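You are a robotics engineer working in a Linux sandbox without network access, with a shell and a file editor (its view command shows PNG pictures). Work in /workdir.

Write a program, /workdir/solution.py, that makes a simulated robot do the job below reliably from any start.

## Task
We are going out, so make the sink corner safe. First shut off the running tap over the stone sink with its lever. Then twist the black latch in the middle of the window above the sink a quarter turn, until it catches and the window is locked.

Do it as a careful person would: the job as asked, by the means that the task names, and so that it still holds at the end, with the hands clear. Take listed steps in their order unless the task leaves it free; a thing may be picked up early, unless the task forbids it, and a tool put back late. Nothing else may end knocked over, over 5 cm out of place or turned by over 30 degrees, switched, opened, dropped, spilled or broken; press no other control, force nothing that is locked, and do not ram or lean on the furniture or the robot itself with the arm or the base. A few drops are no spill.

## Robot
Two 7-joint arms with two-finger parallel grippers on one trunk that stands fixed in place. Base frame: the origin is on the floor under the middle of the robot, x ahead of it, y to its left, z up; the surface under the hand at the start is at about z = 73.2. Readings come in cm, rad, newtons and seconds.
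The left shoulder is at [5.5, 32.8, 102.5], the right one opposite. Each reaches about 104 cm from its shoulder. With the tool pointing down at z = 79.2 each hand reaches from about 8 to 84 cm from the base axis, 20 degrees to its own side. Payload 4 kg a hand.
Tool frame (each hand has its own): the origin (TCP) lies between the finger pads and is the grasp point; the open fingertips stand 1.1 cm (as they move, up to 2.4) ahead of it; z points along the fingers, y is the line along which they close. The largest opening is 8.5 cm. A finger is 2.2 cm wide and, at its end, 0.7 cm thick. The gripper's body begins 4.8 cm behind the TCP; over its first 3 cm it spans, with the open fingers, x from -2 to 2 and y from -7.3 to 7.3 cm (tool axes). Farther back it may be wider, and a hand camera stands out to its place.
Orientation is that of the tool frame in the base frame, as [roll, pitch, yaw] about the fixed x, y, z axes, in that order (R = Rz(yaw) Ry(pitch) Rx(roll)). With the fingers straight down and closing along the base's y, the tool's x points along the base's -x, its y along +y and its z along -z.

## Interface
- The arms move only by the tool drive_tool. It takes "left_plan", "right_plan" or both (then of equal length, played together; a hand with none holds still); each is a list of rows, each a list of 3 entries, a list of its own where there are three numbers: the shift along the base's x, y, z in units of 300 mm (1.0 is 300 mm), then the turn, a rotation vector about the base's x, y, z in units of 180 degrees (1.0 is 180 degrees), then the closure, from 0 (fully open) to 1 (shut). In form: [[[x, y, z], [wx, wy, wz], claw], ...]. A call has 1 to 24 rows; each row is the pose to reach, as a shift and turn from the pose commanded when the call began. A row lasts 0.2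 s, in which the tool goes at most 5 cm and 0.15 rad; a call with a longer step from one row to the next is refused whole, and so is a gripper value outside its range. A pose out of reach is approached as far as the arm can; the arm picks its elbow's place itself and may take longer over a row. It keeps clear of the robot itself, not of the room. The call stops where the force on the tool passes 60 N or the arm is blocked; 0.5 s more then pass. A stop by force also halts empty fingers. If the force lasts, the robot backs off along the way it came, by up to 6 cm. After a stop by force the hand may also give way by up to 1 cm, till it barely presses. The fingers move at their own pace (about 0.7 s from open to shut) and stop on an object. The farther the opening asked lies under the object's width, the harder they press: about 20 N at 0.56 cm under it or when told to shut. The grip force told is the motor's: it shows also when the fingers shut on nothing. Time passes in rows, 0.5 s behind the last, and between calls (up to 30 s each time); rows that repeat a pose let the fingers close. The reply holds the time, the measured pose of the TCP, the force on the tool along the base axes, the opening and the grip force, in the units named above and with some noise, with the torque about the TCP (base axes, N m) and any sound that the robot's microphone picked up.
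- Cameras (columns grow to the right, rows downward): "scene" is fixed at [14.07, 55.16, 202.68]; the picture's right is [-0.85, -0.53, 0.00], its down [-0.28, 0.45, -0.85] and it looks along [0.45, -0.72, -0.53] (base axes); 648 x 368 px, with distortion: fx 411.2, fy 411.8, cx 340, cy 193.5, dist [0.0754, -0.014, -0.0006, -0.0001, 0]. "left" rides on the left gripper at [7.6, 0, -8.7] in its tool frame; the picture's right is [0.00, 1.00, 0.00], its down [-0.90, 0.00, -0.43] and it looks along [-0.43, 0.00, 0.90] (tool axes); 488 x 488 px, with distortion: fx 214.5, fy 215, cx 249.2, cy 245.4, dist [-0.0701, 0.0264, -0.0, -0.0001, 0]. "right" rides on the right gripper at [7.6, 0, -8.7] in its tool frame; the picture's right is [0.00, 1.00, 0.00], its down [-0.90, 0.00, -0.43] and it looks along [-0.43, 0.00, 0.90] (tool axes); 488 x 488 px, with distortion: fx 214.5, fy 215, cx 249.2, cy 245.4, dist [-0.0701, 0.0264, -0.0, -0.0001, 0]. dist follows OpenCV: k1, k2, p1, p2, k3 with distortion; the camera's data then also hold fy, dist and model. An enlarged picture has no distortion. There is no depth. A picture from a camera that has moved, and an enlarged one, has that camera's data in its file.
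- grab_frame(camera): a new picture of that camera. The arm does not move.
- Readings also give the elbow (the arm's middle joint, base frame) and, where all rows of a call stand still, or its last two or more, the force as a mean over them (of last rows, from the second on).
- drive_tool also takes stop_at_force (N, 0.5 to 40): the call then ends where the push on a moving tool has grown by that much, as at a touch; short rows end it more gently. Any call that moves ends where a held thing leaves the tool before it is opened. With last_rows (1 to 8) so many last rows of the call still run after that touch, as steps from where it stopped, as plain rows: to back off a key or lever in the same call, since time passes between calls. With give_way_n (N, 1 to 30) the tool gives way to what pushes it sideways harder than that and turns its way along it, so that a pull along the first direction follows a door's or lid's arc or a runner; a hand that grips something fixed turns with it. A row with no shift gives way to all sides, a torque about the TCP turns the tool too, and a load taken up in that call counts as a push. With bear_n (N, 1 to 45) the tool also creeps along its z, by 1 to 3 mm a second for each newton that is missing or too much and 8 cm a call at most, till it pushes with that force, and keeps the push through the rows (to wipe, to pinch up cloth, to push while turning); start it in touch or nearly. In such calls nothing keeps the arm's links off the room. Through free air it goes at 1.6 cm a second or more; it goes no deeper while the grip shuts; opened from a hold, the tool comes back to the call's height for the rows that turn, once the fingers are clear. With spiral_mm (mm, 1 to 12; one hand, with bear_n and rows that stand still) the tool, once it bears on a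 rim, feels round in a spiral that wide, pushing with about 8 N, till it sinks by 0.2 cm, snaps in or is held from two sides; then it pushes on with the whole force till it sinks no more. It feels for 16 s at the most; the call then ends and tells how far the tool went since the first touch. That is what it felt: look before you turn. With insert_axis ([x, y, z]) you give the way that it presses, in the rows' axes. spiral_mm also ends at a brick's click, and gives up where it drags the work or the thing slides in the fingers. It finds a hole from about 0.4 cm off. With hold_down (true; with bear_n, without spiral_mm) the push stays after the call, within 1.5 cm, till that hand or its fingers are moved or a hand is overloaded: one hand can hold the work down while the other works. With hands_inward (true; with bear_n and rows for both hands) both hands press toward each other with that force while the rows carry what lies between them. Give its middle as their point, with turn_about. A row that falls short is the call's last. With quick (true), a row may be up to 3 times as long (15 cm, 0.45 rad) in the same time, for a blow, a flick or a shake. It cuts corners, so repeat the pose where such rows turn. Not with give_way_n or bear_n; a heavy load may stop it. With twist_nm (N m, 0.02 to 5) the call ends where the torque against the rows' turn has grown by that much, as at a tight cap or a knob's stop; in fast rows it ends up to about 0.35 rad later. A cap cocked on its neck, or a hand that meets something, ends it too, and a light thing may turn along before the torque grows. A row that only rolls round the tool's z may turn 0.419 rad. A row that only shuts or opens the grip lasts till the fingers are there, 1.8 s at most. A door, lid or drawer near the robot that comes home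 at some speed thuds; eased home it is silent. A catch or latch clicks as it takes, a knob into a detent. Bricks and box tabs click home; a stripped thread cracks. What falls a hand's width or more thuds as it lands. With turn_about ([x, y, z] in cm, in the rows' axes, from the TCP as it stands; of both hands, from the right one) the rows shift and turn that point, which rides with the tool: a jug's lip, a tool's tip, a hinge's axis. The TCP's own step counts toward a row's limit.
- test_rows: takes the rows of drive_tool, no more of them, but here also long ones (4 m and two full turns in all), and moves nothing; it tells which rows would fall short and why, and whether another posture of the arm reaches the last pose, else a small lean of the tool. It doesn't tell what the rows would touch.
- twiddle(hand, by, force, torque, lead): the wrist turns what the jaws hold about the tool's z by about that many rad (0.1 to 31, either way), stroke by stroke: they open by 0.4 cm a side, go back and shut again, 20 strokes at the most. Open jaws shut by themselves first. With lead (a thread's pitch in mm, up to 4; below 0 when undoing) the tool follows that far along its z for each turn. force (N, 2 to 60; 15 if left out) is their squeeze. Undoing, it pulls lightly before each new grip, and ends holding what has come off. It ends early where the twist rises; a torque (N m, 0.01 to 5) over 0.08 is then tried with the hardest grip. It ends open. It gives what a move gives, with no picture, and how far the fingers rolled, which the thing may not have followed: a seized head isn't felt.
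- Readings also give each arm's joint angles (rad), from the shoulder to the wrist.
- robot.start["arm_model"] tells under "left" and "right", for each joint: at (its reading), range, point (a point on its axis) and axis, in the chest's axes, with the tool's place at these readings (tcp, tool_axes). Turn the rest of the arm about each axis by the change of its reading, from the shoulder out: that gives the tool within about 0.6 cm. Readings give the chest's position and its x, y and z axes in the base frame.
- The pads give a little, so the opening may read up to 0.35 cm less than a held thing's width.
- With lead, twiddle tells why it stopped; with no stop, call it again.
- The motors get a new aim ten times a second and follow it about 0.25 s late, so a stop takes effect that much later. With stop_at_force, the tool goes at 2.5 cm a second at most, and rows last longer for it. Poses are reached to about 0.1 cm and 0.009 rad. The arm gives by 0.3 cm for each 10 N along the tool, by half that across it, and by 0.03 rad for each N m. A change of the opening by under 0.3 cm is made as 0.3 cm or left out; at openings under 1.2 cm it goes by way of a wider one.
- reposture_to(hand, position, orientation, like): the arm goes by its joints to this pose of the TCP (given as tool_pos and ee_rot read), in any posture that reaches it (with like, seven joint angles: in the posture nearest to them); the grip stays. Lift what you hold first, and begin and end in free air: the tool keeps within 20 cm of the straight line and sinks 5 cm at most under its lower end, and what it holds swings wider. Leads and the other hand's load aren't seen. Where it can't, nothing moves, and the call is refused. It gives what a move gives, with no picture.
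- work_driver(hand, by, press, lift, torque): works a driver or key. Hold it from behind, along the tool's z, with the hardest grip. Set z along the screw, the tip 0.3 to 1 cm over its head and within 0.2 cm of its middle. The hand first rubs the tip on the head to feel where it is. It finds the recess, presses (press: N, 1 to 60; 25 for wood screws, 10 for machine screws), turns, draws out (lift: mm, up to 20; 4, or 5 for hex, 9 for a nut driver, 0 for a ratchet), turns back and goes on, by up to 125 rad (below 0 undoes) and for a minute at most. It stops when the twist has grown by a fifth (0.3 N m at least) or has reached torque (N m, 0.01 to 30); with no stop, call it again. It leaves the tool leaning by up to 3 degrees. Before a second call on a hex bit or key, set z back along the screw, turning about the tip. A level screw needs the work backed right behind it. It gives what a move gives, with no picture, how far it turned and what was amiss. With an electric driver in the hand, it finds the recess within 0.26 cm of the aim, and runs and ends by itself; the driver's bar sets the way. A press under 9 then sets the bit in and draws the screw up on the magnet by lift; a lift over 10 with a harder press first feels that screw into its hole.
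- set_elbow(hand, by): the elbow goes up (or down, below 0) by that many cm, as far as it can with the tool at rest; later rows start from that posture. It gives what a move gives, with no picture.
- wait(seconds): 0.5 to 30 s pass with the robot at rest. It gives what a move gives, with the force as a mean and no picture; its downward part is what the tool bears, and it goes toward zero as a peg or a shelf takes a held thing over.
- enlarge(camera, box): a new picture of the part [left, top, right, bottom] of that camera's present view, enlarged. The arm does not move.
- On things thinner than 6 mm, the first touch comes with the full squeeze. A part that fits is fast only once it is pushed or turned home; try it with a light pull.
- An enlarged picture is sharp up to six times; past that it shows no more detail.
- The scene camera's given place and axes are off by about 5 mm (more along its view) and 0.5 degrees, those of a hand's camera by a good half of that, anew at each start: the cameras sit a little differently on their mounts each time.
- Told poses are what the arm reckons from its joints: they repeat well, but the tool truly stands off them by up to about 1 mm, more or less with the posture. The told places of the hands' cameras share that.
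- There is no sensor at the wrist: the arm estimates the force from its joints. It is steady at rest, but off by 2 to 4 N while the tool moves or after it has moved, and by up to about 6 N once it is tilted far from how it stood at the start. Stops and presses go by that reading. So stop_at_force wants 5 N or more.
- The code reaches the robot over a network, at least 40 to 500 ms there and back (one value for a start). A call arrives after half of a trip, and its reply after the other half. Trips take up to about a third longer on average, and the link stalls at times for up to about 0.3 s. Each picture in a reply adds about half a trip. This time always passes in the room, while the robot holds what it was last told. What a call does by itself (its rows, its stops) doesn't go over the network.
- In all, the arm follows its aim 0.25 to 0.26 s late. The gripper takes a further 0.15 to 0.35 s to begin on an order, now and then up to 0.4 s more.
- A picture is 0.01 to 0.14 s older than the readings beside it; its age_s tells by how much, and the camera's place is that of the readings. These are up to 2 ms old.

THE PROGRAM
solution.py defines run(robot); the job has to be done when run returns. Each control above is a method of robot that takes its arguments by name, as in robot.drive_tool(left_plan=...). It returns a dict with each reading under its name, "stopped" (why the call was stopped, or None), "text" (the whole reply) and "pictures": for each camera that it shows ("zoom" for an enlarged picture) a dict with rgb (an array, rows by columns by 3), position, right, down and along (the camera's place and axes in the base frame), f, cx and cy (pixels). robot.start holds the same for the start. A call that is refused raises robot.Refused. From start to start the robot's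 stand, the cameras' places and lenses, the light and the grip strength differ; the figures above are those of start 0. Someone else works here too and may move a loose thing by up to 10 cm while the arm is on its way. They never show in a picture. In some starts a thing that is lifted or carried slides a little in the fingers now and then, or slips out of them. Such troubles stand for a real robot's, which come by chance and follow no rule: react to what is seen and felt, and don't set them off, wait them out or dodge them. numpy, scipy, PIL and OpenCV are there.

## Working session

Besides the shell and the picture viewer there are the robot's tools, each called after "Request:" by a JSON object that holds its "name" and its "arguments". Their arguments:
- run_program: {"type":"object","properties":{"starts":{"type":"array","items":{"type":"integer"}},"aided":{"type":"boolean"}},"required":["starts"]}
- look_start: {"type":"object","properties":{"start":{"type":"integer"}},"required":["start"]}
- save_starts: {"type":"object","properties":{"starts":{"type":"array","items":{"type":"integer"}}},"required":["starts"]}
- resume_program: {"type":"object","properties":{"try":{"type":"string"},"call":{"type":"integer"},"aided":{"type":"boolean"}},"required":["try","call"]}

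Start 0 reads:
t: 0.0
left_tool_pos: [37.39, 33.58, 112.98]
left_ee_rot: [3.142, 0.002, -3.142]
left_wrist_force: [0.0, 0.0, 0.0]
left_ft_torque: [0.0, 0.0, 0.0]
left_width: 8.51
left_finger_force: 0.1
left_joint angles: [-1.861, -0.255, -1.454, 1.566, -0.255, 1.602, -2.742]
left_elbow: [8.11, 21.89, 143.0]
right_tool_pos: [37.39, -33.47, 112.92]
right_ee_rot: [3.14, 0.002, 3.14]
right_wrist_force: [0.0, 0.0, 0.0]
right_ft_torque: [0.0, 0.0, 0.0]
right_width: 8.51
right_finger_force: 0.0
right_joint angles: [-1.916, -0.386, -1.332, 1.569, -0.377, 1.662, -2.576]
right_elbow: [10.6, -17.2, 141.21]
chest position: [0.0, 0.0, 102.5]
chest axes: [[1.0, 0.0, 0.0], [0.0, 1.0, 0.0], [0.0, 0.0, 1.0]]
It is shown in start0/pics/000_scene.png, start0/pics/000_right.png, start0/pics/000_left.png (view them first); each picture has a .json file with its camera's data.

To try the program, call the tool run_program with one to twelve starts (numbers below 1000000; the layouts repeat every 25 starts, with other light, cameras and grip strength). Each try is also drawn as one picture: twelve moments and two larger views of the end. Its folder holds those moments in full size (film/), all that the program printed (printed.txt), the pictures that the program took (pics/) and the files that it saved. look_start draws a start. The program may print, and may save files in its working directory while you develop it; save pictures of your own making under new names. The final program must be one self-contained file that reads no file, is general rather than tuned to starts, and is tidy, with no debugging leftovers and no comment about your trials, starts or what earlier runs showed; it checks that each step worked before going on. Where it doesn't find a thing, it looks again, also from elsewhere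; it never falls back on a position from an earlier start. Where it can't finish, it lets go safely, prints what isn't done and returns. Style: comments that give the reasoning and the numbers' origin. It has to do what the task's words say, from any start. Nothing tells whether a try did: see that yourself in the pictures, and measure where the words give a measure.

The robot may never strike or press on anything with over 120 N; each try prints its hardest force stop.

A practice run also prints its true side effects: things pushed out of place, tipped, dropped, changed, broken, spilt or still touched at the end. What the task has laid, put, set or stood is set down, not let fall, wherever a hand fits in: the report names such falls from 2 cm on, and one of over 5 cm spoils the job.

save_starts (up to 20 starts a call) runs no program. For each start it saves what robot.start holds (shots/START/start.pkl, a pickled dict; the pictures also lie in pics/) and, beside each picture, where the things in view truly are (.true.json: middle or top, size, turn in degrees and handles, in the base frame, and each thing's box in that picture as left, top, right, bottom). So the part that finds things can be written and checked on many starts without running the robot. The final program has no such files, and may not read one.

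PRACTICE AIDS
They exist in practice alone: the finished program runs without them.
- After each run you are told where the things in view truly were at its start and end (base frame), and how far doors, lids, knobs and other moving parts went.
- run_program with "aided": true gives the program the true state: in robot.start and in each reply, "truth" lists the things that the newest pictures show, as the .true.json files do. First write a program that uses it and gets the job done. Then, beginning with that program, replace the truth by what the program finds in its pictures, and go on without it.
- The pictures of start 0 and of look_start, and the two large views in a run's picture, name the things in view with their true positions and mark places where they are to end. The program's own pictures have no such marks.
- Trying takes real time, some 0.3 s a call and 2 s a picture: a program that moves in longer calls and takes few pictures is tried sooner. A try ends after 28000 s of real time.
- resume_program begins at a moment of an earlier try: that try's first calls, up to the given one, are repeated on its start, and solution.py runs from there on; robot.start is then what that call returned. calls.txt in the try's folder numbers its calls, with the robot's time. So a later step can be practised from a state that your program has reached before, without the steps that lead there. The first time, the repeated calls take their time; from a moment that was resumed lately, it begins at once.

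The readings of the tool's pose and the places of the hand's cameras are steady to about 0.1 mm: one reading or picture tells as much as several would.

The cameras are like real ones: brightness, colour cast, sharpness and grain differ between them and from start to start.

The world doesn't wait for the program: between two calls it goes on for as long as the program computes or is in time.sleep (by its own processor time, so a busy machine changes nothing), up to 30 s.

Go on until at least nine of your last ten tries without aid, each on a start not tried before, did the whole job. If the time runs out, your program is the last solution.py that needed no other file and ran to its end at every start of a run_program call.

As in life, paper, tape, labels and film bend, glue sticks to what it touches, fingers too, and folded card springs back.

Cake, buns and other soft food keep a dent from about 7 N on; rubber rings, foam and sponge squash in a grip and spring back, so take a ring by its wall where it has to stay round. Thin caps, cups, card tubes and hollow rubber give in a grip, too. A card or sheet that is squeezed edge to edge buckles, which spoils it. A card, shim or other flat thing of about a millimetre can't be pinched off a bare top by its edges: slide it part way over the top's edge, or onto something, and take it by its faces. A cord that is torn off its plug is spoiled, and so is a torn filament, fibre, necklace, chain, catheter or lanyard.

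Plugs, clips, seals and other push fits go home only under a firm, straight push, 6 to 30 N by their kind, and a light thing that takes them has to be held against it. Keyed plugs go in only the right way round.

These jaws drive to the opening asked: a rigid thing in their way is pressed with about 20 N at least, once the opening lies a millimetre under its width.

```bash
cd /workdir; ls -laR . | head -50; cat start0/pics/*.json; nproc; free -g; python -c "import cv2, numpy, scipy; print(cv2.__version__, numpy.__version__, scipy.__version__)"
```

```text
.:
total 16
drwxr-xr-x  4 agent agent 4096 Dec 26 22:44 .
drwxr-xr-x 22 root  root  4096 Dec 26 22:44 ..
drwxr-xr-x  2 agent agent 4096 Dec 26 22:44 pics
drwxr-xr-x  3 agent agent 4096 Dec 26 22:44 start0

./pics:
total 8
drwxr-xr-x 2 agent agent 4096 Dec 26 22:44 .
drwxr-xr-x 4 agent agent 4096 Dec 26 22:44 ..

./start0:
total 12
drwxr-xr-x 3 agent agent 4096 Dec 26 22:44 .
drwxr-xr-x 4 agent agent 4096 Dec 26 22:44 ..
drwxr-xr-x 2 agent agent 4096 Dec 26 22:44 pics

./start0/pics:
total 1048
drwxr-xr-x 2 agent agent   4096 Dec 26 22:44 .
drwxr-xr-x 3 agent agent   4096 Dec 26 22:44 ..
-rw-r--r-- 1 agent agent    271 Jan  1  1970 000_left.json
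-rw-r--r-- 1 agent agent 321745 Jan  1  1970 000_left.png
-rw-r--r-- 1 agent agent    272 Jan  1  1970 000_right.json
-rw-r--r-- 1 agent agent 328306 Jan  1  1970 000_right.png
-rw-r--r-- 1 agent agent    273 Jan  1  1970 000_scene.json
-rw-r--r-- 1 agent agent 394673 Jan  1  1970 000_scene.png
{"position": [29.85, 33.6, 121.65], "right": [-0.0022, 1.0, -0.0018], "down": [0.9022, 0.0028, 0.4314], "along": [0.4313, -0.0006, -0.9022], "f": 214.5, "cx": 249.2, "cy": 245.4, "fy": 215.0, "dist": [-0.0701, 0.0264, -0.0, -0.0001, 0], "model": "radial", "age_s": 0.098}{"position": [29.73, -33.52, 121.6], "right": [-0.0002, 1.0, -0.0007], "down": [0.9025, 0.0005, 0.4306], "along": [0.4306, -0.0006, -0.9025], "f": 214.5, "cx": 249.2, "cy": 245.4, "fy": 215.0, "dist": [-0.0701, 0.0264, -0.0, -0.0001, 0], "model": "radial", "age_s": 0.093}{"position": [14.07, 55.16, 202.68], "right": [-0.8474, -0.5309, 0.0], "down": [-0.283, 0.4517, -0.8461], "along": [0.4492, -0.717, -0.533], "f": 411.2, "cx": 340.0, "cy": 193.5, "fy": 411.8, "dist": [0.0754, -0.014, -0.0006, -0.0001, 0], "model": "radial", "age_s": 0.107}2
               total        used        free      shared  buff/cache   available
Mem:               3           0           3           0           0           3
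Swap:              0           0           0
4.12.0 2.3.5 1.16.1
```

View /workdir/start0/pics/000_scene.png

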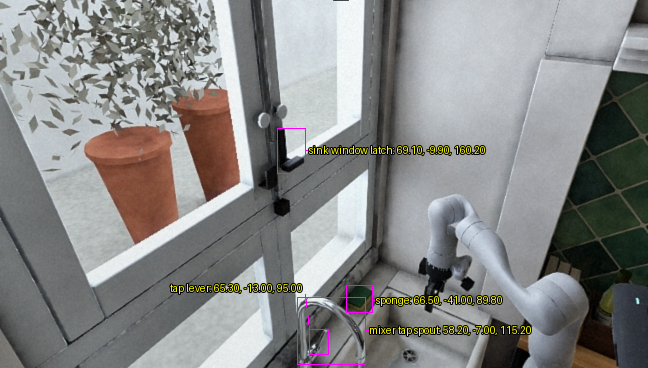

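View /workdir/start0/pics/000_right.png

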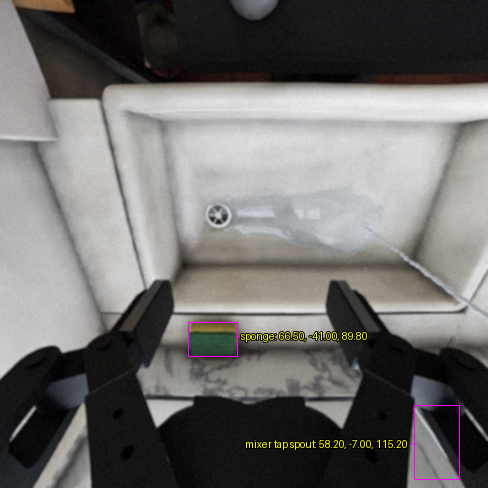

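View /workdir/start0/pics/000_left.png

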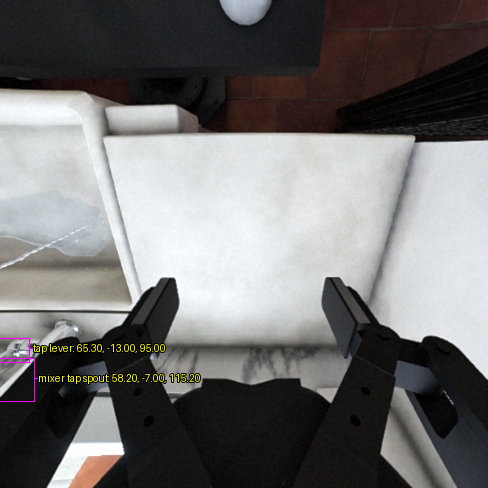

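Request:
{"name": "save_starts", "arguments": {"starts": [0,1,2,3,4,5,6,7,8,9,10,11,12,13,14]}}

```text
shots/0: start.pkl, pics/000_scene.true.json, pics/000_right.true.json, pics/000_left.true.json
shots/1: start.pkl, pics/000_scene.true.json, pics/000_right.true.json, pics/000_left.true.json
shots/2: start.pkl, pics/000_scene.true.json, pics/000_right.true.json, pics/000_left.true.json
shots/3: start.pkl, pics/000_scene.true.json, pics/000_right.true.json, pics/000_left.true.json
shots/4: start.pkl, pics/000_scene.true.json, pics/000_right.true.json, pics/000_left.true.json
shots/5: start.pkl, pics/000_scene.true.json, pics/000_right.true.json, pics/000_left.true.json
shots/6: start.pkl, pics/000_scene.true.json, pics/000_right.true.json, pics/000_left.true.json
shots/7: start.pkl, pics/000_scene.true.json, pics/000_right.true.json, pics/000_left.true.json
shots/8: start.pkl, pics/000_scene.true.json, pics/000_right.true.json, pics/000_left.true.json
shots/9: start.pkl, pics/000_scene.true.json, pics/000_right.true.json, pics/000_left.true.json
shots/10: start.pkl, pics/000_scene.true.json, pics/000_right.true.json, pics/000_left.true.json
shots/11: start.pkl, pics/000_scene.true.json, pics/000_right.true.json, pics/000_left.true.json
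shots/12: start.pkl, pics/000_scene.true.json, pics/000_right.true.json, pics/000_left.true.json
shots/13: start.pkl, pics/000_scene.true.json, pics/000_right.true.json, pics/000_left.true.json
shots/14: start.pkl, pics/000_scene.true.json, pics/000_right.true.json, pics/000_left.true.json
```

```bash
cd /workdir; ls -R shots/0; for i in 0 1 2 3 4 5 6 7 8 9 10 11 12 13 14; do echo $i; cat shots/$i/pics/000_scene.true.json; echo; done; python -c "
import pickle
s=pickle.load(open('shots/0/start.pkl','rb'))
for k,v in s.items():
    if k=='pictures':
        for c,p in v.items(): print(c,{a:(b if a!='rgb' else b.shape) for a,b in p.items()})
    else: print(k,v)
"
```

```text
shots/0:
pics
start.pkl

shots/0/pics:
000_left.json
000_left.png
000_left.true.json
000_right.json
000_right.png
000_right.true.json
000_scene.json
000_scene.png
000_scene.true.json
0
{"time_s": 0.0, "things": [{"name": "tap lever", "centre": [65.3, -13.0, 95.0], "handles": [[63.1, -13.5, 101.2]], "moves": "turns", "axis": [0.0, -1.0, 0.0], "pivot": [66.0, -11.6, 93.2], "now": 20.0, "shut_open": [0.0, 40.0], "box": [309, 329, 328, 354]}, {"name": "sink window latch", "centre": [69.1, -9.9, 160.2], "handles": [[67.5, -10.0, 159.0]], "moves": "turns", "axis": [1.0, 0.0, 0.0], "pivot": [71.0, -10.0, 159.0], "now": 90.0, "shut_open": [0.0, 90.0], "box": [277, 128, 305, 173]}, {"name": "mixer tap spout", "centre": [58.2, -7.0, 115.2], "handles": [[47.0, -7.0, 111.5]], "moves": "turns", "axis": [0.0, 0.0, 1.0], "pivot": [66.0, -7.0, 97.2], "now": 0.0, "shut_open": [0.0, 60.0], "box": [297, 297, 365, 364]}, {"name": "sponge", "centre": [66.5, -41.0, 89.8], "corners": [[69.5, -45.5, 88.5], [69.5, -36.5, 88.5], [63.5, -36.5, 88.5], [63.5, -45.5, 91.1]], "top_z": 91.4, "box": [346, 285, 372, 312]}]}
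1
{"time_s": 0.0, "things": [{"name": "tap lever", "centre": [65.3, -23.0, 95.0], "handles": [[63.1, -23.5, 101.2]], "moves": "turns", "axis": [0.0, -1.0, 0.0], "pivot": [66.0, -21.6, 93.2], "now": 20.0, "shut_open": [0.0, 40.0], "box": [369, 328, 389, 342]}, {"name": "sink window latch", "centre": [69.1, -19.9, 160.2], "handles": [[67.5, -20.0, 159.0]], "moves": "turns", "axis": [1.0, 0.0, 0.0], "pivot": [71.0, -20.0, 159.0], "now": 90.0, "shut_open": [0.0, 90.0], "box": [410, 138, 455, 202]}, {"name": "mixer tap spout", "centre": [58.2, -17.0, 115.2], "handles": [[47.0, -17.0, 111.5]], "moves": "turns", "axis": [0.0, 0.0, 1.0], "pivot": [66.0, -17.0, 97.2], "now": 0.0, "shut_open": [0.0, 60.0], "box": [294, 267, 388, 313]}, {"name": "sponge", "centre": [66.5, -51.0, 89.8], "corners": [[69.5, -55.5, 88.5], [69.5, -46.5, 88.5], [63.5, -46.5, 88.5], [63.5, -55.5, 91.1]], "top_z": 91.4}]}
2
{"time_s": 0.0, "things": [{"name": "tap lever", "centre": [65.3, -18.0, 95.0], "handles": [[63.1, -18.5, 101.2]], "moves": "turns", "axis": [0.0, -1.0, 0.0], "pivot": [66.0, -16.6, 93.2], "now": 20.0, "shut_open": [0.0, 40.0], "box": [368, 308, 379, 321]}, {"name": "sink window latch", "centre": [69.1, -14.9, 160.2], "handles": [[67.5, -15.0, 159.0]], "moves": "turns", "axis": [1.0, 0.0, 0.0], "pivot": [71.0, -15.0, 159.0], "now": 90.0, "shut_open": [0.0, 90.0], "box": [371, 119, 403, 171]}, {"name": "mixer tap spout", "centre": [58.2, -12.0, 115.2], "handles": [[47.0, -12.0, 111.5]], "moves": "turns", "axis": [0.0, 0.0, 1.0], "pivot": [66.0, -12.0, 97.2], "now": 0.0, "shut_open": [0.0, 60.0], "box": [320, 264, 364, 341]}, {"name": "sponge", "centre": [66.5, -46.0, 89.8], "corners": [[69.5, -50.5, 88.5], [69.5, -41.5, 88.5], [63.5, -41.5, 88.5], [63.5, -50.5, 91.1]], "top_z": 91.4, "box":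 [437, 347, 476, 386]}]}
3
{"time_s": 0.0, "things": [{"name": "tap lever", "centre": [65.3, -13.0, 95.0], "handles": [[63.1, -13.5, 101.2]], "moves": "turns", "axis": [0.0, -1.0, 0.0], "pivot": [66.0, -11.6, 93.2], "now": 20.0, "shut_open": [0.0, 40.0], "box": [372, 336, 386, 351]}, {"name": "sink window latch", "centre": [69.1, -9.9, 160.2], "handles": [[67.5, -10.0, 159.0]], "moves": "turns", "axis": [1.0, 0.0, 0.0], "pivot": [71.0, -10.0, 159.0], "now": 90.0, "shut_open": [0.0, 90.0], "box": [387, 134, 420, 189]}, {"name": "mixer tap spout", "centre": [58.2, -7.0, 115.2], "handles": [[47.0, -7.0, 111.5]], "moves": "turns", "axis": [0.0, 0.0, 1.0], "pivot": [66.0, -7.0, 97.2], "now": 0.0, "shut_open": [0.0, 60.0], "box": [308, 281, 376, 345]}, {"name": "sponge", "centre": [66.5, -41.0, 89.8], "corners": [[69.5, -45.5, 88.5], [69.5, -36.5, 88.5], [63.5, -36.5, 88.5], [63.5, -45.5, 91.1]], "top_z": 91.4}]}
4
{"time_s": 0.0, "things": [{"name": "tap lever", "centre": [65.3, -23.0, 95.0], "handles": [[63.1, -23.5, 101.2]], "moves": "turns", "axis": [0.0, -1.0, 0.0], "pivot": [66.0, -21.6, 93.2], "now": 20.0, "shut_open": [0.0, 40.0], "box": [371, 329, 381, 345]}, {"name": "sink window latch", "centre": [69.1, -19.9, 160.2], "handles": [[67.5, -20.0, 159.0]], "moves": "turns", "axis": [1.0, 0.0, 0.0], "pivot": [71.0, -20.0, 159.0], "now": 90.0, "shut_open": [0.0, 90.0], "box": [376, 123, 403, 171]}, {"name": "mixer tap spout", "centre": [58.2, -17.0, 115.2], "handles": [[47.0, -17.0, 111.5]], "moves": "turns", "axis": [0.0, 0.0, 1.0], "pivot": [66.0, -17.0, 97.2], "now": 0.0, "shut_open": [0.0, 60.0], "box": [318, 277, 368, 345]}, {"name": "sponge", "centre": [66.5, -51.0, 89.8], "corners": [[69.5, -55.5, 88.5], [69.5, -46.5, 88.5], [63.5, -46.5, 88.5], [63.5, -55.5, 91.1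]], "top_z": 91.4, "box": [445, 383, 458, 388]}]}
5
{"time_s": 0.0, "things": [{"name": "tap lever", "centre": [65.3, -18.0, 95.0], "handles": [[63.1, -18.5, 101.2]], "moves": "turns", "axis": [0.0, -1.0, 0.0], "pivot": [66.0, -16.6, 93.2], "now": 20.0, "shut_open": [0.0, 40.0], "box": [309, 325, 328, 351]}, {"name": "sink window latch", "centre": [69.1, -14.9, 160.2], "handles": [[67.5, -15.0, 159.0]], "moves": "turns", "axis": [1.0, 0.0, 0.0], "pivot": [71.0, -15.0, 159.0], "now": 90.0, "shut_open": [0.0, 90.0], "box": [272, 124, 302, 173]}, {"name": "mixer tap spout", "centre": [58.2, -12.0, 115.2], "handles": [[47.0, -12.0, 111.5]], "moves": "turns", "axis": [0.0, 0.0, 1.0], "pivot": [66.0, -12.0, 97.2], "now": 0.0, "shut_open": [0.0, 60.0], "box": [297, 297, 373, 361]}, {"name": "sponge", "centre": [66.5, -46.0, 89.8], "corners": [[69.5, -50.5, 88.5], [69.5, -41.5, 88.5], [63.5, -41.5, 88.5], [63.5, -50.5, 91.1]], "top_z": 91.4, "box": [340, 272, 367, 302]}]}
6
{"time_s": 0.0, "things": [{"name": "tap lever", "centre": [65.3, -13.0, 95.0], "handles": [[63.1, -13.5, 101.2]], "moves": "turns", "axis": [0.0, -1.0, 0.0], "pivot": [66.0, -11.6, 93.2], "now": 20.0, "shut_open": [0.0, 40.0], "box": [397, 326, 409, 341]}, {"name": "sink window latch", "centre": [69.1, -9.9, 160.2], "handles": [[67.5, -10.0, 159.0]], "moves": "turns", "axis": [1.0, 0.0, 0.0], "pivot": [71.0, -10.0, 159.0], "now": 90.0, "shut_open": [0.0, 90.0], "box": [412, 122, 442, 170]}, {"name": "mixer tap spout", "centre": [58.2, -7.0, 115.2], "handles": [[47.0, -7.0, 111.5]], "moves": "turns", "axis": [0.0, 0.0, 1.0], "pivot": [66.0, -7.0, 97.2], "now": 0.0, "shut_open": [0.0, 60.0], "box": [345, 272, 397, 344]}, {"name": "sponge", "centre": [66.5, -41.0, 89.8], "corners": [[69.5, -45.5, 88.5], [69.5,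 -36.5, 88.5], [63.5, -36.5, 88.5], [63.5, -45.5, 91.1]], "top_z": 91.4, "box": [473, 383, 484, 389]}]}
7
{"time_s": 0.0, "things": [{"name": "tap lever", "centre": [65.3, -23.0, 95.0], "handles": [[63.1, -23.5, 101.2]], "moves": "turns", "axis": [0.0, -1.0, 0.0], "pivot": [66.0, -21.6, 93.2], "now": 20.0, "shut_open": [0.0, 40.0], "box": [351, 270, 372, 282]}, {"name": "sink window latch", "centre": [69.1, -19.9, 160.2], "handles": [[67.5, -20.0, 159.0]], "moves": "turns", "axis": [1.0, 0.0, 0.0], "pivot": [71.0, -20.0, 159.0], "now": 90.0, "shut_open": [0.0, 90.0], "box": [392, 233, 431, 278]}, {"name": "mixer tap spout", "centre": [58.2, -17.0, 115.2], "handles": [[47.0, -17.0, 111.5]], "moves": "turns", "axis": [0.0, 0.0, 1.0], "pivot": [66.0, -17.0, 97.2], "now": 0.0, "shut_open": [0.0, 60.0], "box": [296, 218, 383, 259]}, {"name": "sponge", "centre": [66.5, -51.0, 89.8], "corners": [[69.5, -55.5, 88.5], [69.5, -46.5, 88.5], [63.5, -46.5, 88.5], [63.5, -55.5, 91.1]], "top_z": 91.4, "box": [317, 357, 349, 388]}]}
8
{"time_s": 0.0, "things": [{"name": "tap lever", "centre": [65.3, -18.0, 95.0], "handles": [[63.1, -18.5, 101.2]], "moves": "turns", "axis": [0.0, -1.0, 0.0], "pivot": [66.0, -16.6, 93.2], "now": 20.0, "shut_open": [0.0, 40.0], "box": [302, 303, 318, 330]}, {"name": "sink window latch", "centre": [69.1, -14.9, 160.2], "handles": [[67.5, -15.0, 159.0]], "moves": "turns", "axis": [1.0, 0.0, 0.0], "pivot": [71.0, -15.0, 159.0], "now": 90.0, "shut_open": [0.0, 90.0], "box": [276, 120, 299, 159]}, {"name": "mixer tap spout", "centre": [58.2, -12.0, 115.2], "handles": [[47.0, -12.0, 111.5]], "moves": "turns", "axis": [0.0, 0.0, 1.0], "pivot": [66.0, -12.0, 97.2], "now": 0.0, "shut_open": [0.0, 60.0], "box": [293, 269, 358, 333]}, {"name": "sponge", "centre": [66.5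, -46.0, 89.8], "corners": [[69.5, -50.5, 88.5], [69.5, -41.5, 88.5], [63.5, -41.5, 88.5], [63.5, -50.5, 91.1]], "top_z": 91.4, "box": [328, 267, 352, 293]}]}
9
{"time_s": 0.0, "things": [{"name": "tap lever", "centre": [65.3, -13.0, 95.0], "handles": [[63.1, -13.5, 101.2]], "moves": "turns", "axis": [0.0, -1.0, 0.0], "pivot": [66.0, -11.6, 93.2], "now": 20.0, "shut_open": [0.0, 40.0], "box": [338, 256, 351, 267]}, {"name": "sink window latch", "centre": [69.1, -9.9, 160.2], "handles": [[67.5, -10.0, 159.0]], "moves": "turns", "axis": [1.0, 0.0, 0.0], "pivot": [71.0, -10.0, 159.0], "now": 90.0, "shut_open": [0.0, 90.0], "box": [309, 101, 342, 152]}, {"name": "mixer tap spout", "centre": [58.2, -7.0, 115.2], "handles": [[47.0, -7.0, 111.5]], "moves": "turns", "axis": [0.0, 0.0, 1.0], "pivot": [66.0, -7.0, 97.2], "now": 0.0, "shut_open": [0.0, 60.0], "box": [319, 237, 349, 321]}, {"name": "sponge", "centre": [66.5, -41.0, 89.8], "corners": [[69.5, -45.5, 88.5], [69.5, -36.5, 88.5], [63.5, -36.5, 88.5], [63.5, -45.5, 91.1]], "top_z": 91.4, "box": [407, 225, 440, 252]}]}
10
{"time_s": 0.0, "things": [{"name": "tap lever", "centre": [65.3, -23.0, 95.0], "handles": [[63.1, -23.5, 101.2]], "moves": "turns", "axis": [0.0, -1.0, 0.0], "pivot": [66.0, -21.6, 93.2], "now": 20.0, "shut_open": [0.0, 40.0], "box": [373, 330, 387, 344]}, {"name": "sink window latch", "centre": [69.1, -19.9, 160.2], "handles": [[67.5, -20.0, 159.0]], "moves": "turns", "axis": [1.0, 0.0, 0.0], "pivot": [71.0, -20.0, 159.0], "now": 90.0, "shut_open": [0.0, 90.0], "box": [390, 129, 425, 184]}, {"name": "mixer tap spout", "centre": [58.2, -17.0, 115.2], "handles": [[47.0, -17.0, 111.5]], "moves": "turns", "axis": [0.0, 0.0, 1.0], "pivot": [66.0, -17.0, 97.2], "now": 0.0, "shut_open": [0.0, 60.0], "box": [309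, 275, 377, 322]}, {"name": "sponge", "centre": [66.5, -51.0, 89.8], "corners": [[69.5, -55.5, 88.5], [69.5, -46.5, 88.5], [63.5, -46.5, 88.5], [63.5, -55.5, 91.1]], "top_z": 91.4}]}
11
{"time_s": 0.0, "things": [{"name": "tap lever", "centre": [65.3, -18.0, 95.0], "handles": [[63.1, -18.5, 101.2]], "moves": "turns", "axis": [0.0, -1.0, 0.0], "pivot": [66.0, -16.6, 93.2], "now": 20.0, "shut_open": [0.0, 40.0], "box": [371, 329, 389, 344]}, {"name": "sink window latch", "centre": [69.1, -14.9, 160.2], "handles": [[67.5, -15.0, 159.0]], "moves": "turns", "axis": [1.0, 0.0, 0.0], "pivot": [71.0, -15.0, 159.0], "now": 90.0, "shut_open": [0.0, 90.0], "box": [405, 135, 447, 196]}, {"name": "mixer tap spout", "centre": [58.2, -12.0, 115.2], "handles": [[47.0, -12.0, 111.5]], "moves": "turns", "axis": [0.0, 0.0, 1.0], "pivot": [66.0, -12.0, 97.2], "now": 0.0, "shut_open": [0.0, 60.0], "box": [299, 269, 386, 316]}, {"name": "sponge", "centre": [66.5, -46.0, 89.8], "corners": [[69.5, -50.5, 88.5], [69.5, -41.5, 88.5], [63.5, -41.5, 88.5], [63.5, -50.5, 91.1]], "top_z": 91.4}]}
12
{"time_s": 0.0, "things": [{"name": "tap lever", "centre": [65.3, -13.0, 95.0], "handles": [[63.1, -13.5, 101.2]], "moves": "turns", "axis": [0.0, -1.0, 0.0], "pivot": [66.0, -11.6, 93.2], "now": 20.0, "shut_open": [0.0, 40.0], "box": [305, 305, 323, 328]}, {"name": "sink window latch", "centre": [69.1, -9.9, 160.2], "handles": [[67.5, -10.0, 159.0]], "moves": "turns", "axis": [1.0, 0.0, 0.0], "pivot": [71.0, -10.0, 159.0], "now": 90.0, "shut_open": [0.0, 90.0], "box": [275, 137, 299, 177]}, {"name": "mixer tap spout", "centre": [58.2, -7.0, 115.2], "handles": [[47.0, -7.0, 111.5]], "moves": "turns", "axis": [0.0, 0.0, 1.0], "pivot": [66.0, -7.0, 97.2], "now": 0.0, "shut_open": [0.0, 60.0], "box": [296, 279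, 362, 334]}, {"name": "sponge", "centre": [66.5, -41.0, 89.8], "corners": [[69.5, -45.5, 88.5], [69.5, -36.5, 88.5], [63.5, -36.5, 88.5], [63.5, -45.5, 91.1]], "top_z": 91.4, "box": [333, 258, 357, 285]}]}
13
{"time_s": 0.0, "things": [{"name": "tap lever", "centre": [65.3, -23.0, 95.0], "handles": [[63.1, -23.5, 101.2]], "moves": "turns", "axis": [0.0, -1.0, 0.0], "pivot": [66.0, -21.6, 93.2], "now": 20.0, "shut_open": [0.0, 40.0], "box": [363, 333, 382, 349]}, {"name": "sink window latch", "centre": [69.1, -19.9, 160.2], "handles": [[67.5, -20.0, 159.0]], "moves": "turns", "axis": [1.0, 0.0, 0.0], "pivot": [71.0, -20.0, 159.0], "now": 90.0, "shut_open": [0.0, 90.0], "box": [398, 143, 438, 202]}, {"name": "mixer tap spout", "centre": [58.2, -17.0, 115.2], "handles": [[47.0, -17.0, 111.5]], "moves": "turns", "axis": [0.0, 0.0, 1.0], "pivot": [66.0, -17.0, 97.2], "now": 0.0, "shut_open": [0.0, 60.0], "box": [295, 274, 380, 322]}, {"name": "sponge", "centre": [66.5, -51.0, 89.8], "corners": [[69.5, -55.5, 88.5], [69.5, -46.5, 88.5], [63.5, -46.5, 88.5], [63.5, -55.5, 91.1]], "top_z": 91.4}]}
14
{"time_s": 0.0, "things": [{"name": "tap lever", "centre": [65.3, -18.0, 95.0], "handles": [[63.1, -18.5, 101.2]], "moves": "turns", "axis": [0.0, -1.0, 0.0], "pivot": [66.0, -16.6, 93.2], "now": 20.0, "shut_open": [0.0, 40.0], "box": [327, 244, 345, 258]}, {"name": "sink window latch", "centre": [69.1, -14.9, 160.2], "handles": [[67.5, -15.0, 159.0]], "moves": "turns", "axis": [1.0, 0.0, 0.0], "pivot": [71.0, -15.0, 159.0], "now": 90.0, "shut_open": [0.0, 90.0], "box": [285, 107, 325, 164]}, {"name": "mixer tap spout", "centre": [58.2, -12.0, 115.2], "handles": [[47.0, -12.0, 111.5]], "moves": "turns", "axis": [0.0, 0.0, 1.0], "pivot": [66.0, -12.0, 97.2], "now": 0.0, "shut_open":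 [0.0, 60.0], "box": [307, 237, 362, 318]}, {"name": "sponge", "centre": [66.5, -46.0, 89.8], "corners": [[69.5, -50.5, 88.5], [69.5, -41.5, 88.5], [63.5, -41.5, 88.5], [63.5, -50.5, 91.1]], "top_z": 91.4, "box": [392, 183, 430, 218]}]}
stopped None
text t: 0.0
left_tool_pos: [37.39, 33.58, 112.98]
left_ee_rot: [3.142, 0.002, -3.142]
left_wrist_force: [0.0, 0.0, 0.0]
left_ft_torque: [0.0, 0.0, 0.0]
left_width: 8.51
left_finger_force: 0.1
left_joint angles: [-1.861, -0.255, -1.454, 1.566, -0.255, 1.602, -2.742]
left_elbow: [8.11, 21.89, 143.0]
right_tool_pos: [37.39, -33.47, 112.92]
right_ee_rot: [3.14, 0.002, 3.14]
right_wrist_force: [0.0, 0.0, 0.0]
right_ft_torque: [0.0, 0.0, 0.0]
right_width: 8.51
right_finger_force: 0.0
right_joint angles: [-1.916, -0.386, -1.332, 1.569, -0.377, 1.662, -2.576]
right_elbow: [10.6, -17.2, 141.21]
chest position: [0.0, 0.0, 102.5]
chest axes: [[1.0, 0.0, 0.0], [0.0, 1.0, 0.0], [0.0, 0.0, 1.0]]
t 0.0
left_tool_pos [37.39, 33.58, 112.98]
left_ee_rot [3.142, 0.002, -3.142]
left_wrist_force [0.0, 0.0, 0.0]
left_ft_torque [0.0, 0.0, 0.0]
left_width 8.51
left_finger_force 0.1
left_joint angles [-1.861, -0.255, -1.454, 1.566, -0.255, 1.602, -2.742]
left_elbow [8.11, 21.89, 143.0]
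right_tool_pos [37.39, -33.47, 112.92]
right_ee_rot [3.14, 0.002, 3.14]
right_wrist_force [0.0, 0.0, 0.0]
right_ft_torque [0.0, 0.0, 0.0]
right_width 8.51
right_finger_force 0.0
right_joint angles [-1.916, -0.386, -1.332, 1.569, -0.377, 1.662, -2.576]
right_elbow [10.6, -17.2, 141.21]
chest position [0.0, 0.0, 102.5]
chest axes [[1.0, 0.0, 0.0], [0.0, 1.0, 0.0], [0.0, 0.0, 1.0]]
scene {'position': array([ 14.07,  55.16, 202.68]), 'right': array([-0.8474, -0.5309,  0.    ]), 'down': array([-0.283 ,  0.4517, -0.8461]), 'along': array([ 0.4492, -0.717 , -0.533 ]), 'f': 411.2, 'cx': 340.0, 'cy': 193.5, 'fy': 411.8, 'dist': array([ 0.0754, -0.014 , -0.0006, -0.0001,  0.    ]), 'model': 'radial', 'age_s': 0.107, 'rgb': (368, 648, 3)}
right {'position': array([ 29.73, -33.52, 121.6 ]), 'right': array([-2.e-04,  1.e+00, -7.e-04]), 'down': array([9.025e-01, 5.000e-04, 4.306e-01]), 'along': array([ 4.306e-01, -6.000e-04, -9.025e-01]), 'f': 214.5, 'cx': 249.2, 'cy': 245.4, 'fy': 215.0, 'dist': array([-0.0701,  0.0264, -0.    , -0.0001,  0.    ]), 'model': 'radial', 'age_s': 0.093, 'rgb': (488, 488, 3)}
left {'position': array([ 29.85,  33.6 , 121.65]), 'right': array([-0.0022,  1.    , -0.0018]), 'down': array([0.9022, 0.0028, 0.4314]), 'along': array([ 4.313e-01, -6.000e-04, -9.022e-01]), 'f': 214.5, 'cx': 249.2, 'cy': 245.4, 'fy': 215.0, 'dist': array([-0.0701,  0.0264, -0.    , -0.0001,  0.    ]), 'model': 'radial', 'age_s': 0.098, 'rgb': (488, 488, 3)}
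arm_model {'left': {'at': [-1.86017, -0.25482, -1.45438, 1.56626, -0.25429, 1.60274, -2.74156], 'range': [[-3.05433, 3.05433], [-2.19911, 2.19911], [-3.05433, 3.05433], [0.03491, 2.53073], [-3.05433, 3.05433], [-2.04204, 2.04204], [-3.05433, 3.05433]], 'point': [[6.0, 33.0, -12.84], [5.49, 32.85, 0.0], [6.39, 27.58, 20.36], [8.15, 21.93, 40.56], [27.57, 29.49, 41.1], [37.33, 33.61, 41.46], [37.37, 33.59, 24.71]], 'axis': [[0.0, 0.0, -1.0], [-0.9584, -0.2853, 0.0], [0.0719, -0.2416, 0.9677], [-0.3855, 0.8881, 0.2504], [0.9202, 0.39, 0.0337], [-0.3901, 0.9208, -0.001], [0.0021, -0.0002, -1.0]], 'slides': [False, False, False, False, False, False, False], 'tcp': [37.4, 33.59, 10.51], 'tool_axes': [[-1.0, -0.0008, -0.0021], [-0.0008, 1.0, -0.0002], [0.0021, -0.0002, -1.0]]}, 'right': {'at': [-1.91585, -0.38519, -1.33169, 1.56853, -0.37682, 1.66173, -2.57646], 'range': [[-3.05433, 3.05433], [-2.19911, 2.19911], [-3.05433, 3.05433], [0.03491, 2.53073], [-3.05433, 3.05433], [-2.04204, 2.04204], [-3.05433, 3.05433]], 'point': [[6.0, -33.0, -12.84], [5.49, -32.82, 0.0], [7.57, -25.16, 19.5], [10.58, -17.24, 38.76], [28.43, -27.88, 40.43], [37.34, -33.53, 41.39], [37.37, -33.5, 24.65]], 'axis': [[0.0, 0.0, 1.0], [0.9411, -0.3382, 0.0], [-0.1271, -0.3536, -0.9267], [0.5274, 0.7672, -0.365], [-0.8403, 0.5344, -0.0912], [0.5365, 0.8439, 0.0014], [-0.0011, -0.001, 1.0]], 'slides': [False, False, False, False, False, False, False], 'tcp': [37.38, -33.48, 10.44], 'tool_axes': [[-1.0, 0.0011, -0.0011], [0.0011, 1.0, 0.001], [0.0011, 0.001, -1.0]]}}
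```

```bash
cd /workdir; python -c "
import pickle, numpy as np
from PIL import Image
ims=[]
for i in range(15):
    s=pickle.load(open(f'shots/{i}/start.pkl','rb'))
    p=s['pictures']['scene']
    print(i,p['position'],p['along'],p['f'],p['rgb'].shape,p['dist'], s['right_tool_pos'],s['left_tool_pos'],s['right_ee_rot'], s['pictures']['right']['f'],s['pictures']['right']['rgb'].shape, s['pictures']['right']['position'],s['pictures']['right']['along'])
    ims.append(Image.fromarray(p['rgb']))
W=Image.new('RGB',(700*3,400*5))
for i,im in enumerate(ims): W.paste(im,((i%3)*700,(i//3)*400))
W.save('m.png')
"
```

```text
0 [ 14.07  55.16 202.68] [ 0.4492 -0.717  -0.533 ] 411.2 (368, 648, 3) [ 0.0754 -0.014  -0.0006 -0.0001  0.    ] [37.39, -33.47, 112.92] [37.39, 33.58, 112.98] [3.14, 0.002, 3.14] 214.5 (488, 488, 3) [ 29.73 -33.52 121.6 ] [ 4.306e-01 -6.000e-04 -9.025e-01]
1 [ 49.26 -56.48 217.23] [ 0.1006  0.5314 -0.8411] 486.8 (368, 648, 3) [ 0.0754 -0.014  -0.0006 -0.0001  0.    ] [37.33, -33.46, 112.89] [37.37, 33.55, 112.94] [3.138, 0.0, -3.138] 214.5 (488, 488, 3) [ 29.72 -33.5  121.59] [ 0.4306  0.0046 -0.9025]
2 [ 13.15 -37.2  216.12] [ 0.5565  0.3382 -0.7589] 394.8 (368, 648, 3) [ 0.0754 -0.014  -0.0006 -0.0001  0.    ] [37.47, -33.52, 112.99] [37.34, 33.58, 112.93] [-3.14, 0.003, -3.138] 214.5 (488, 488, 3) [ 29.79 -33.53 121.67] [ 0.4326 -0.0012 -0.9016]
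3 [ 25.57 -50.62 211.86] [ 0.3946  0.5745 -0.7171] 407.3 (368, 648, 3) [ 0.0754 -0.014  -0.0006 -0.0001  0.    ] [37.35, -33.54, 112.95] [37.38, 33.51, 112.93] [3.142, 0.001, 3.141] 214.5 (488, 488, 3) [ 29.72 -33.52 121.64] [ 4.324e-01  7.000e-04 -9.017e-01]
4 [  7.94 -54.93 204.13] [ 0.607   0.5009 -0.617 ] 370.5 (368, 648, 3) [ 0.0754 -0.014  -0.0006 -0.0001  0.    ] [37.38, -33.54, 112.94] [37.34, 33.57, 112.96] [3.141, 0.002, 3.141] 214.5 (488, 488, 3) [ 29.76 -33.56 121.61] [ 4.315e-01  7.000e-04 -9.021e-01]
5 [ 22.16  52.44 211.26] [ 0.3573 -0.7172 -0.5984] 453.9 (368, 648, 3) [ 0.0754 -0.014  -0.0006 -0.0001  0.    ] [37.38, -33.53, 112.93] [37.37, 33.49, 112.94] [3.141, 0.002, -3.141] 214.5 (488, 488, 3) [ 29.72 -33.56 121.61] [ 4.312e-01  7.000e-04 -9.022e-01]
6 [  6.28 -42.39 207.05] [ 0.5526  0.5251 -0.6473] 377.1 (368, 648, 3) [ 0.0754 -0.014  -0.0006 -0.0001  0.    ] [37.36, -33.53, 112.95] [37.33, 33.56, 112.93] [3.14, 0.002, -3.14] 214.5 (488, 488, 3) [ 29.71 -33.54 121.61] [ 0.4308  0.0028 -0.9024]
7 [ 60.02 -26.45 231.71] [-0.0569  0.165  -0.9847] 507.2 (368, 648, 3) [ 0.0754 -0.014  -0.0006 -0.0001  0.    ] [37.4, -33.55, 112.94] [37.36, 33.57, 112.95] [-3.14, 0.002, 3.141] 214.5 (488, 488, 3) [ 29.75 -33.55 121.63] [ 0.4321 -0.     -0.9019]
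8 [  7.22  88.7  221.32] [ 0.3563 -0.7715 -0.5271] 507.2 (368, 648, 3) [ 0.0754 -0.014  -0.0006 -0.0001  0.    ] [37.39, -33.54, 112.93] [37.34, 33.56, 112.97] [-3.142, 0.002, 3.142] 214.5 (488, 488, 3) [ 29.75 -33.53 121.62] [ 0.4328  0.0011 -0.9015]
9 [ 23.61   1.29 227.18] [ 0.4432 -0.1455 -0.8845] 438.4 (368, 648, 3) [ 0.0754 -0.014  -0.0006 -0.0001  0.    ] [37.37, -33.5, 112.92] [37.33, 33.46, 112.9] [-3.142, 0.002, -3.14] 214.5 (488, 488, 3) [ 29.75 -33.49 121.61] [ 0.4326  0.0014 -0.9016]
10 [ 26.99 -58.42 211.22] [ 0.3877  0.5669 -0.7268] 401.7 (368, 648, 3) [ 0.0754 -0.014  -0.0006 -0.0001  0.    ] [37.39, -33.53, 112.94] [37.34, 33.52, 112.93] [3.14, 0.002, -3.14] 214.5 (488, 488, 3) [ 29.74 -33.59 121.63] [ 0.4325  0.0021 -0.9017]
11 [ 45.63 -54.7  215.74] [ 0.1423  0.571  -0.8085] 456.9 (368, 648, 3) [ 0.0754 -0.014  -0.0006 -0.0001  0.    ] [37.36, -33.49, 112.94] [37.35, 33.53, 112.94] [3.142, 0.002, -3.14] 214.5 (488, 488, 3) [ 29.76 -33.52 121.61] [ 4.315e-01  2.000e-04 -9.021e-01]
12 [ 13.85  75.72 234.28] [ 0.3305 -0.6887 -0.6454] 507.2 (368, 648, 3) [ 0.0754 -0.014  -0.0006 -0.0001  0.    ] [37.39, -33.54, 112.94] [37.37, 33.5, 112.94] [3.141, 0.002, -3.141] 214.5 (488, 488, 3) [ 29.75 -33.53 121.63] [ 0.4318 -0.0018 -0.902 ]
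13 [ 49.19 -61.84 213.03] [ 0.1008  0.6034 -0.791 ] 426.6 (368, 648, 3) [ 0.0754 -0.014  -0.0006 -0.0001  0.    ] [37.37, -33.53, 112.94] [37.37, 33.46, 112.97] [3.141, 0.002, -3.141] 214.5 (488, 488, 3) [ 29.71 -33.57 121.6 ] [ 4.303e-01  7.000e-04 -9.026e-01]
14 [ 35.46   1.18 231.95] [ 0.2944 -0.2029 -0.9339] 507.2 (368, 648, 3) [ 0.0754 -0.014  -0.0006 -0.0001  0.    ] [37.34, -33.51, 112.92] [37.34, 33.53, 112.92] [3.14, 0.0, -3.141] 214.5 (488, 488, 3) [ 29.69 -33.48 121.59] [ 0.4313  0.0022 -0.9022]
```

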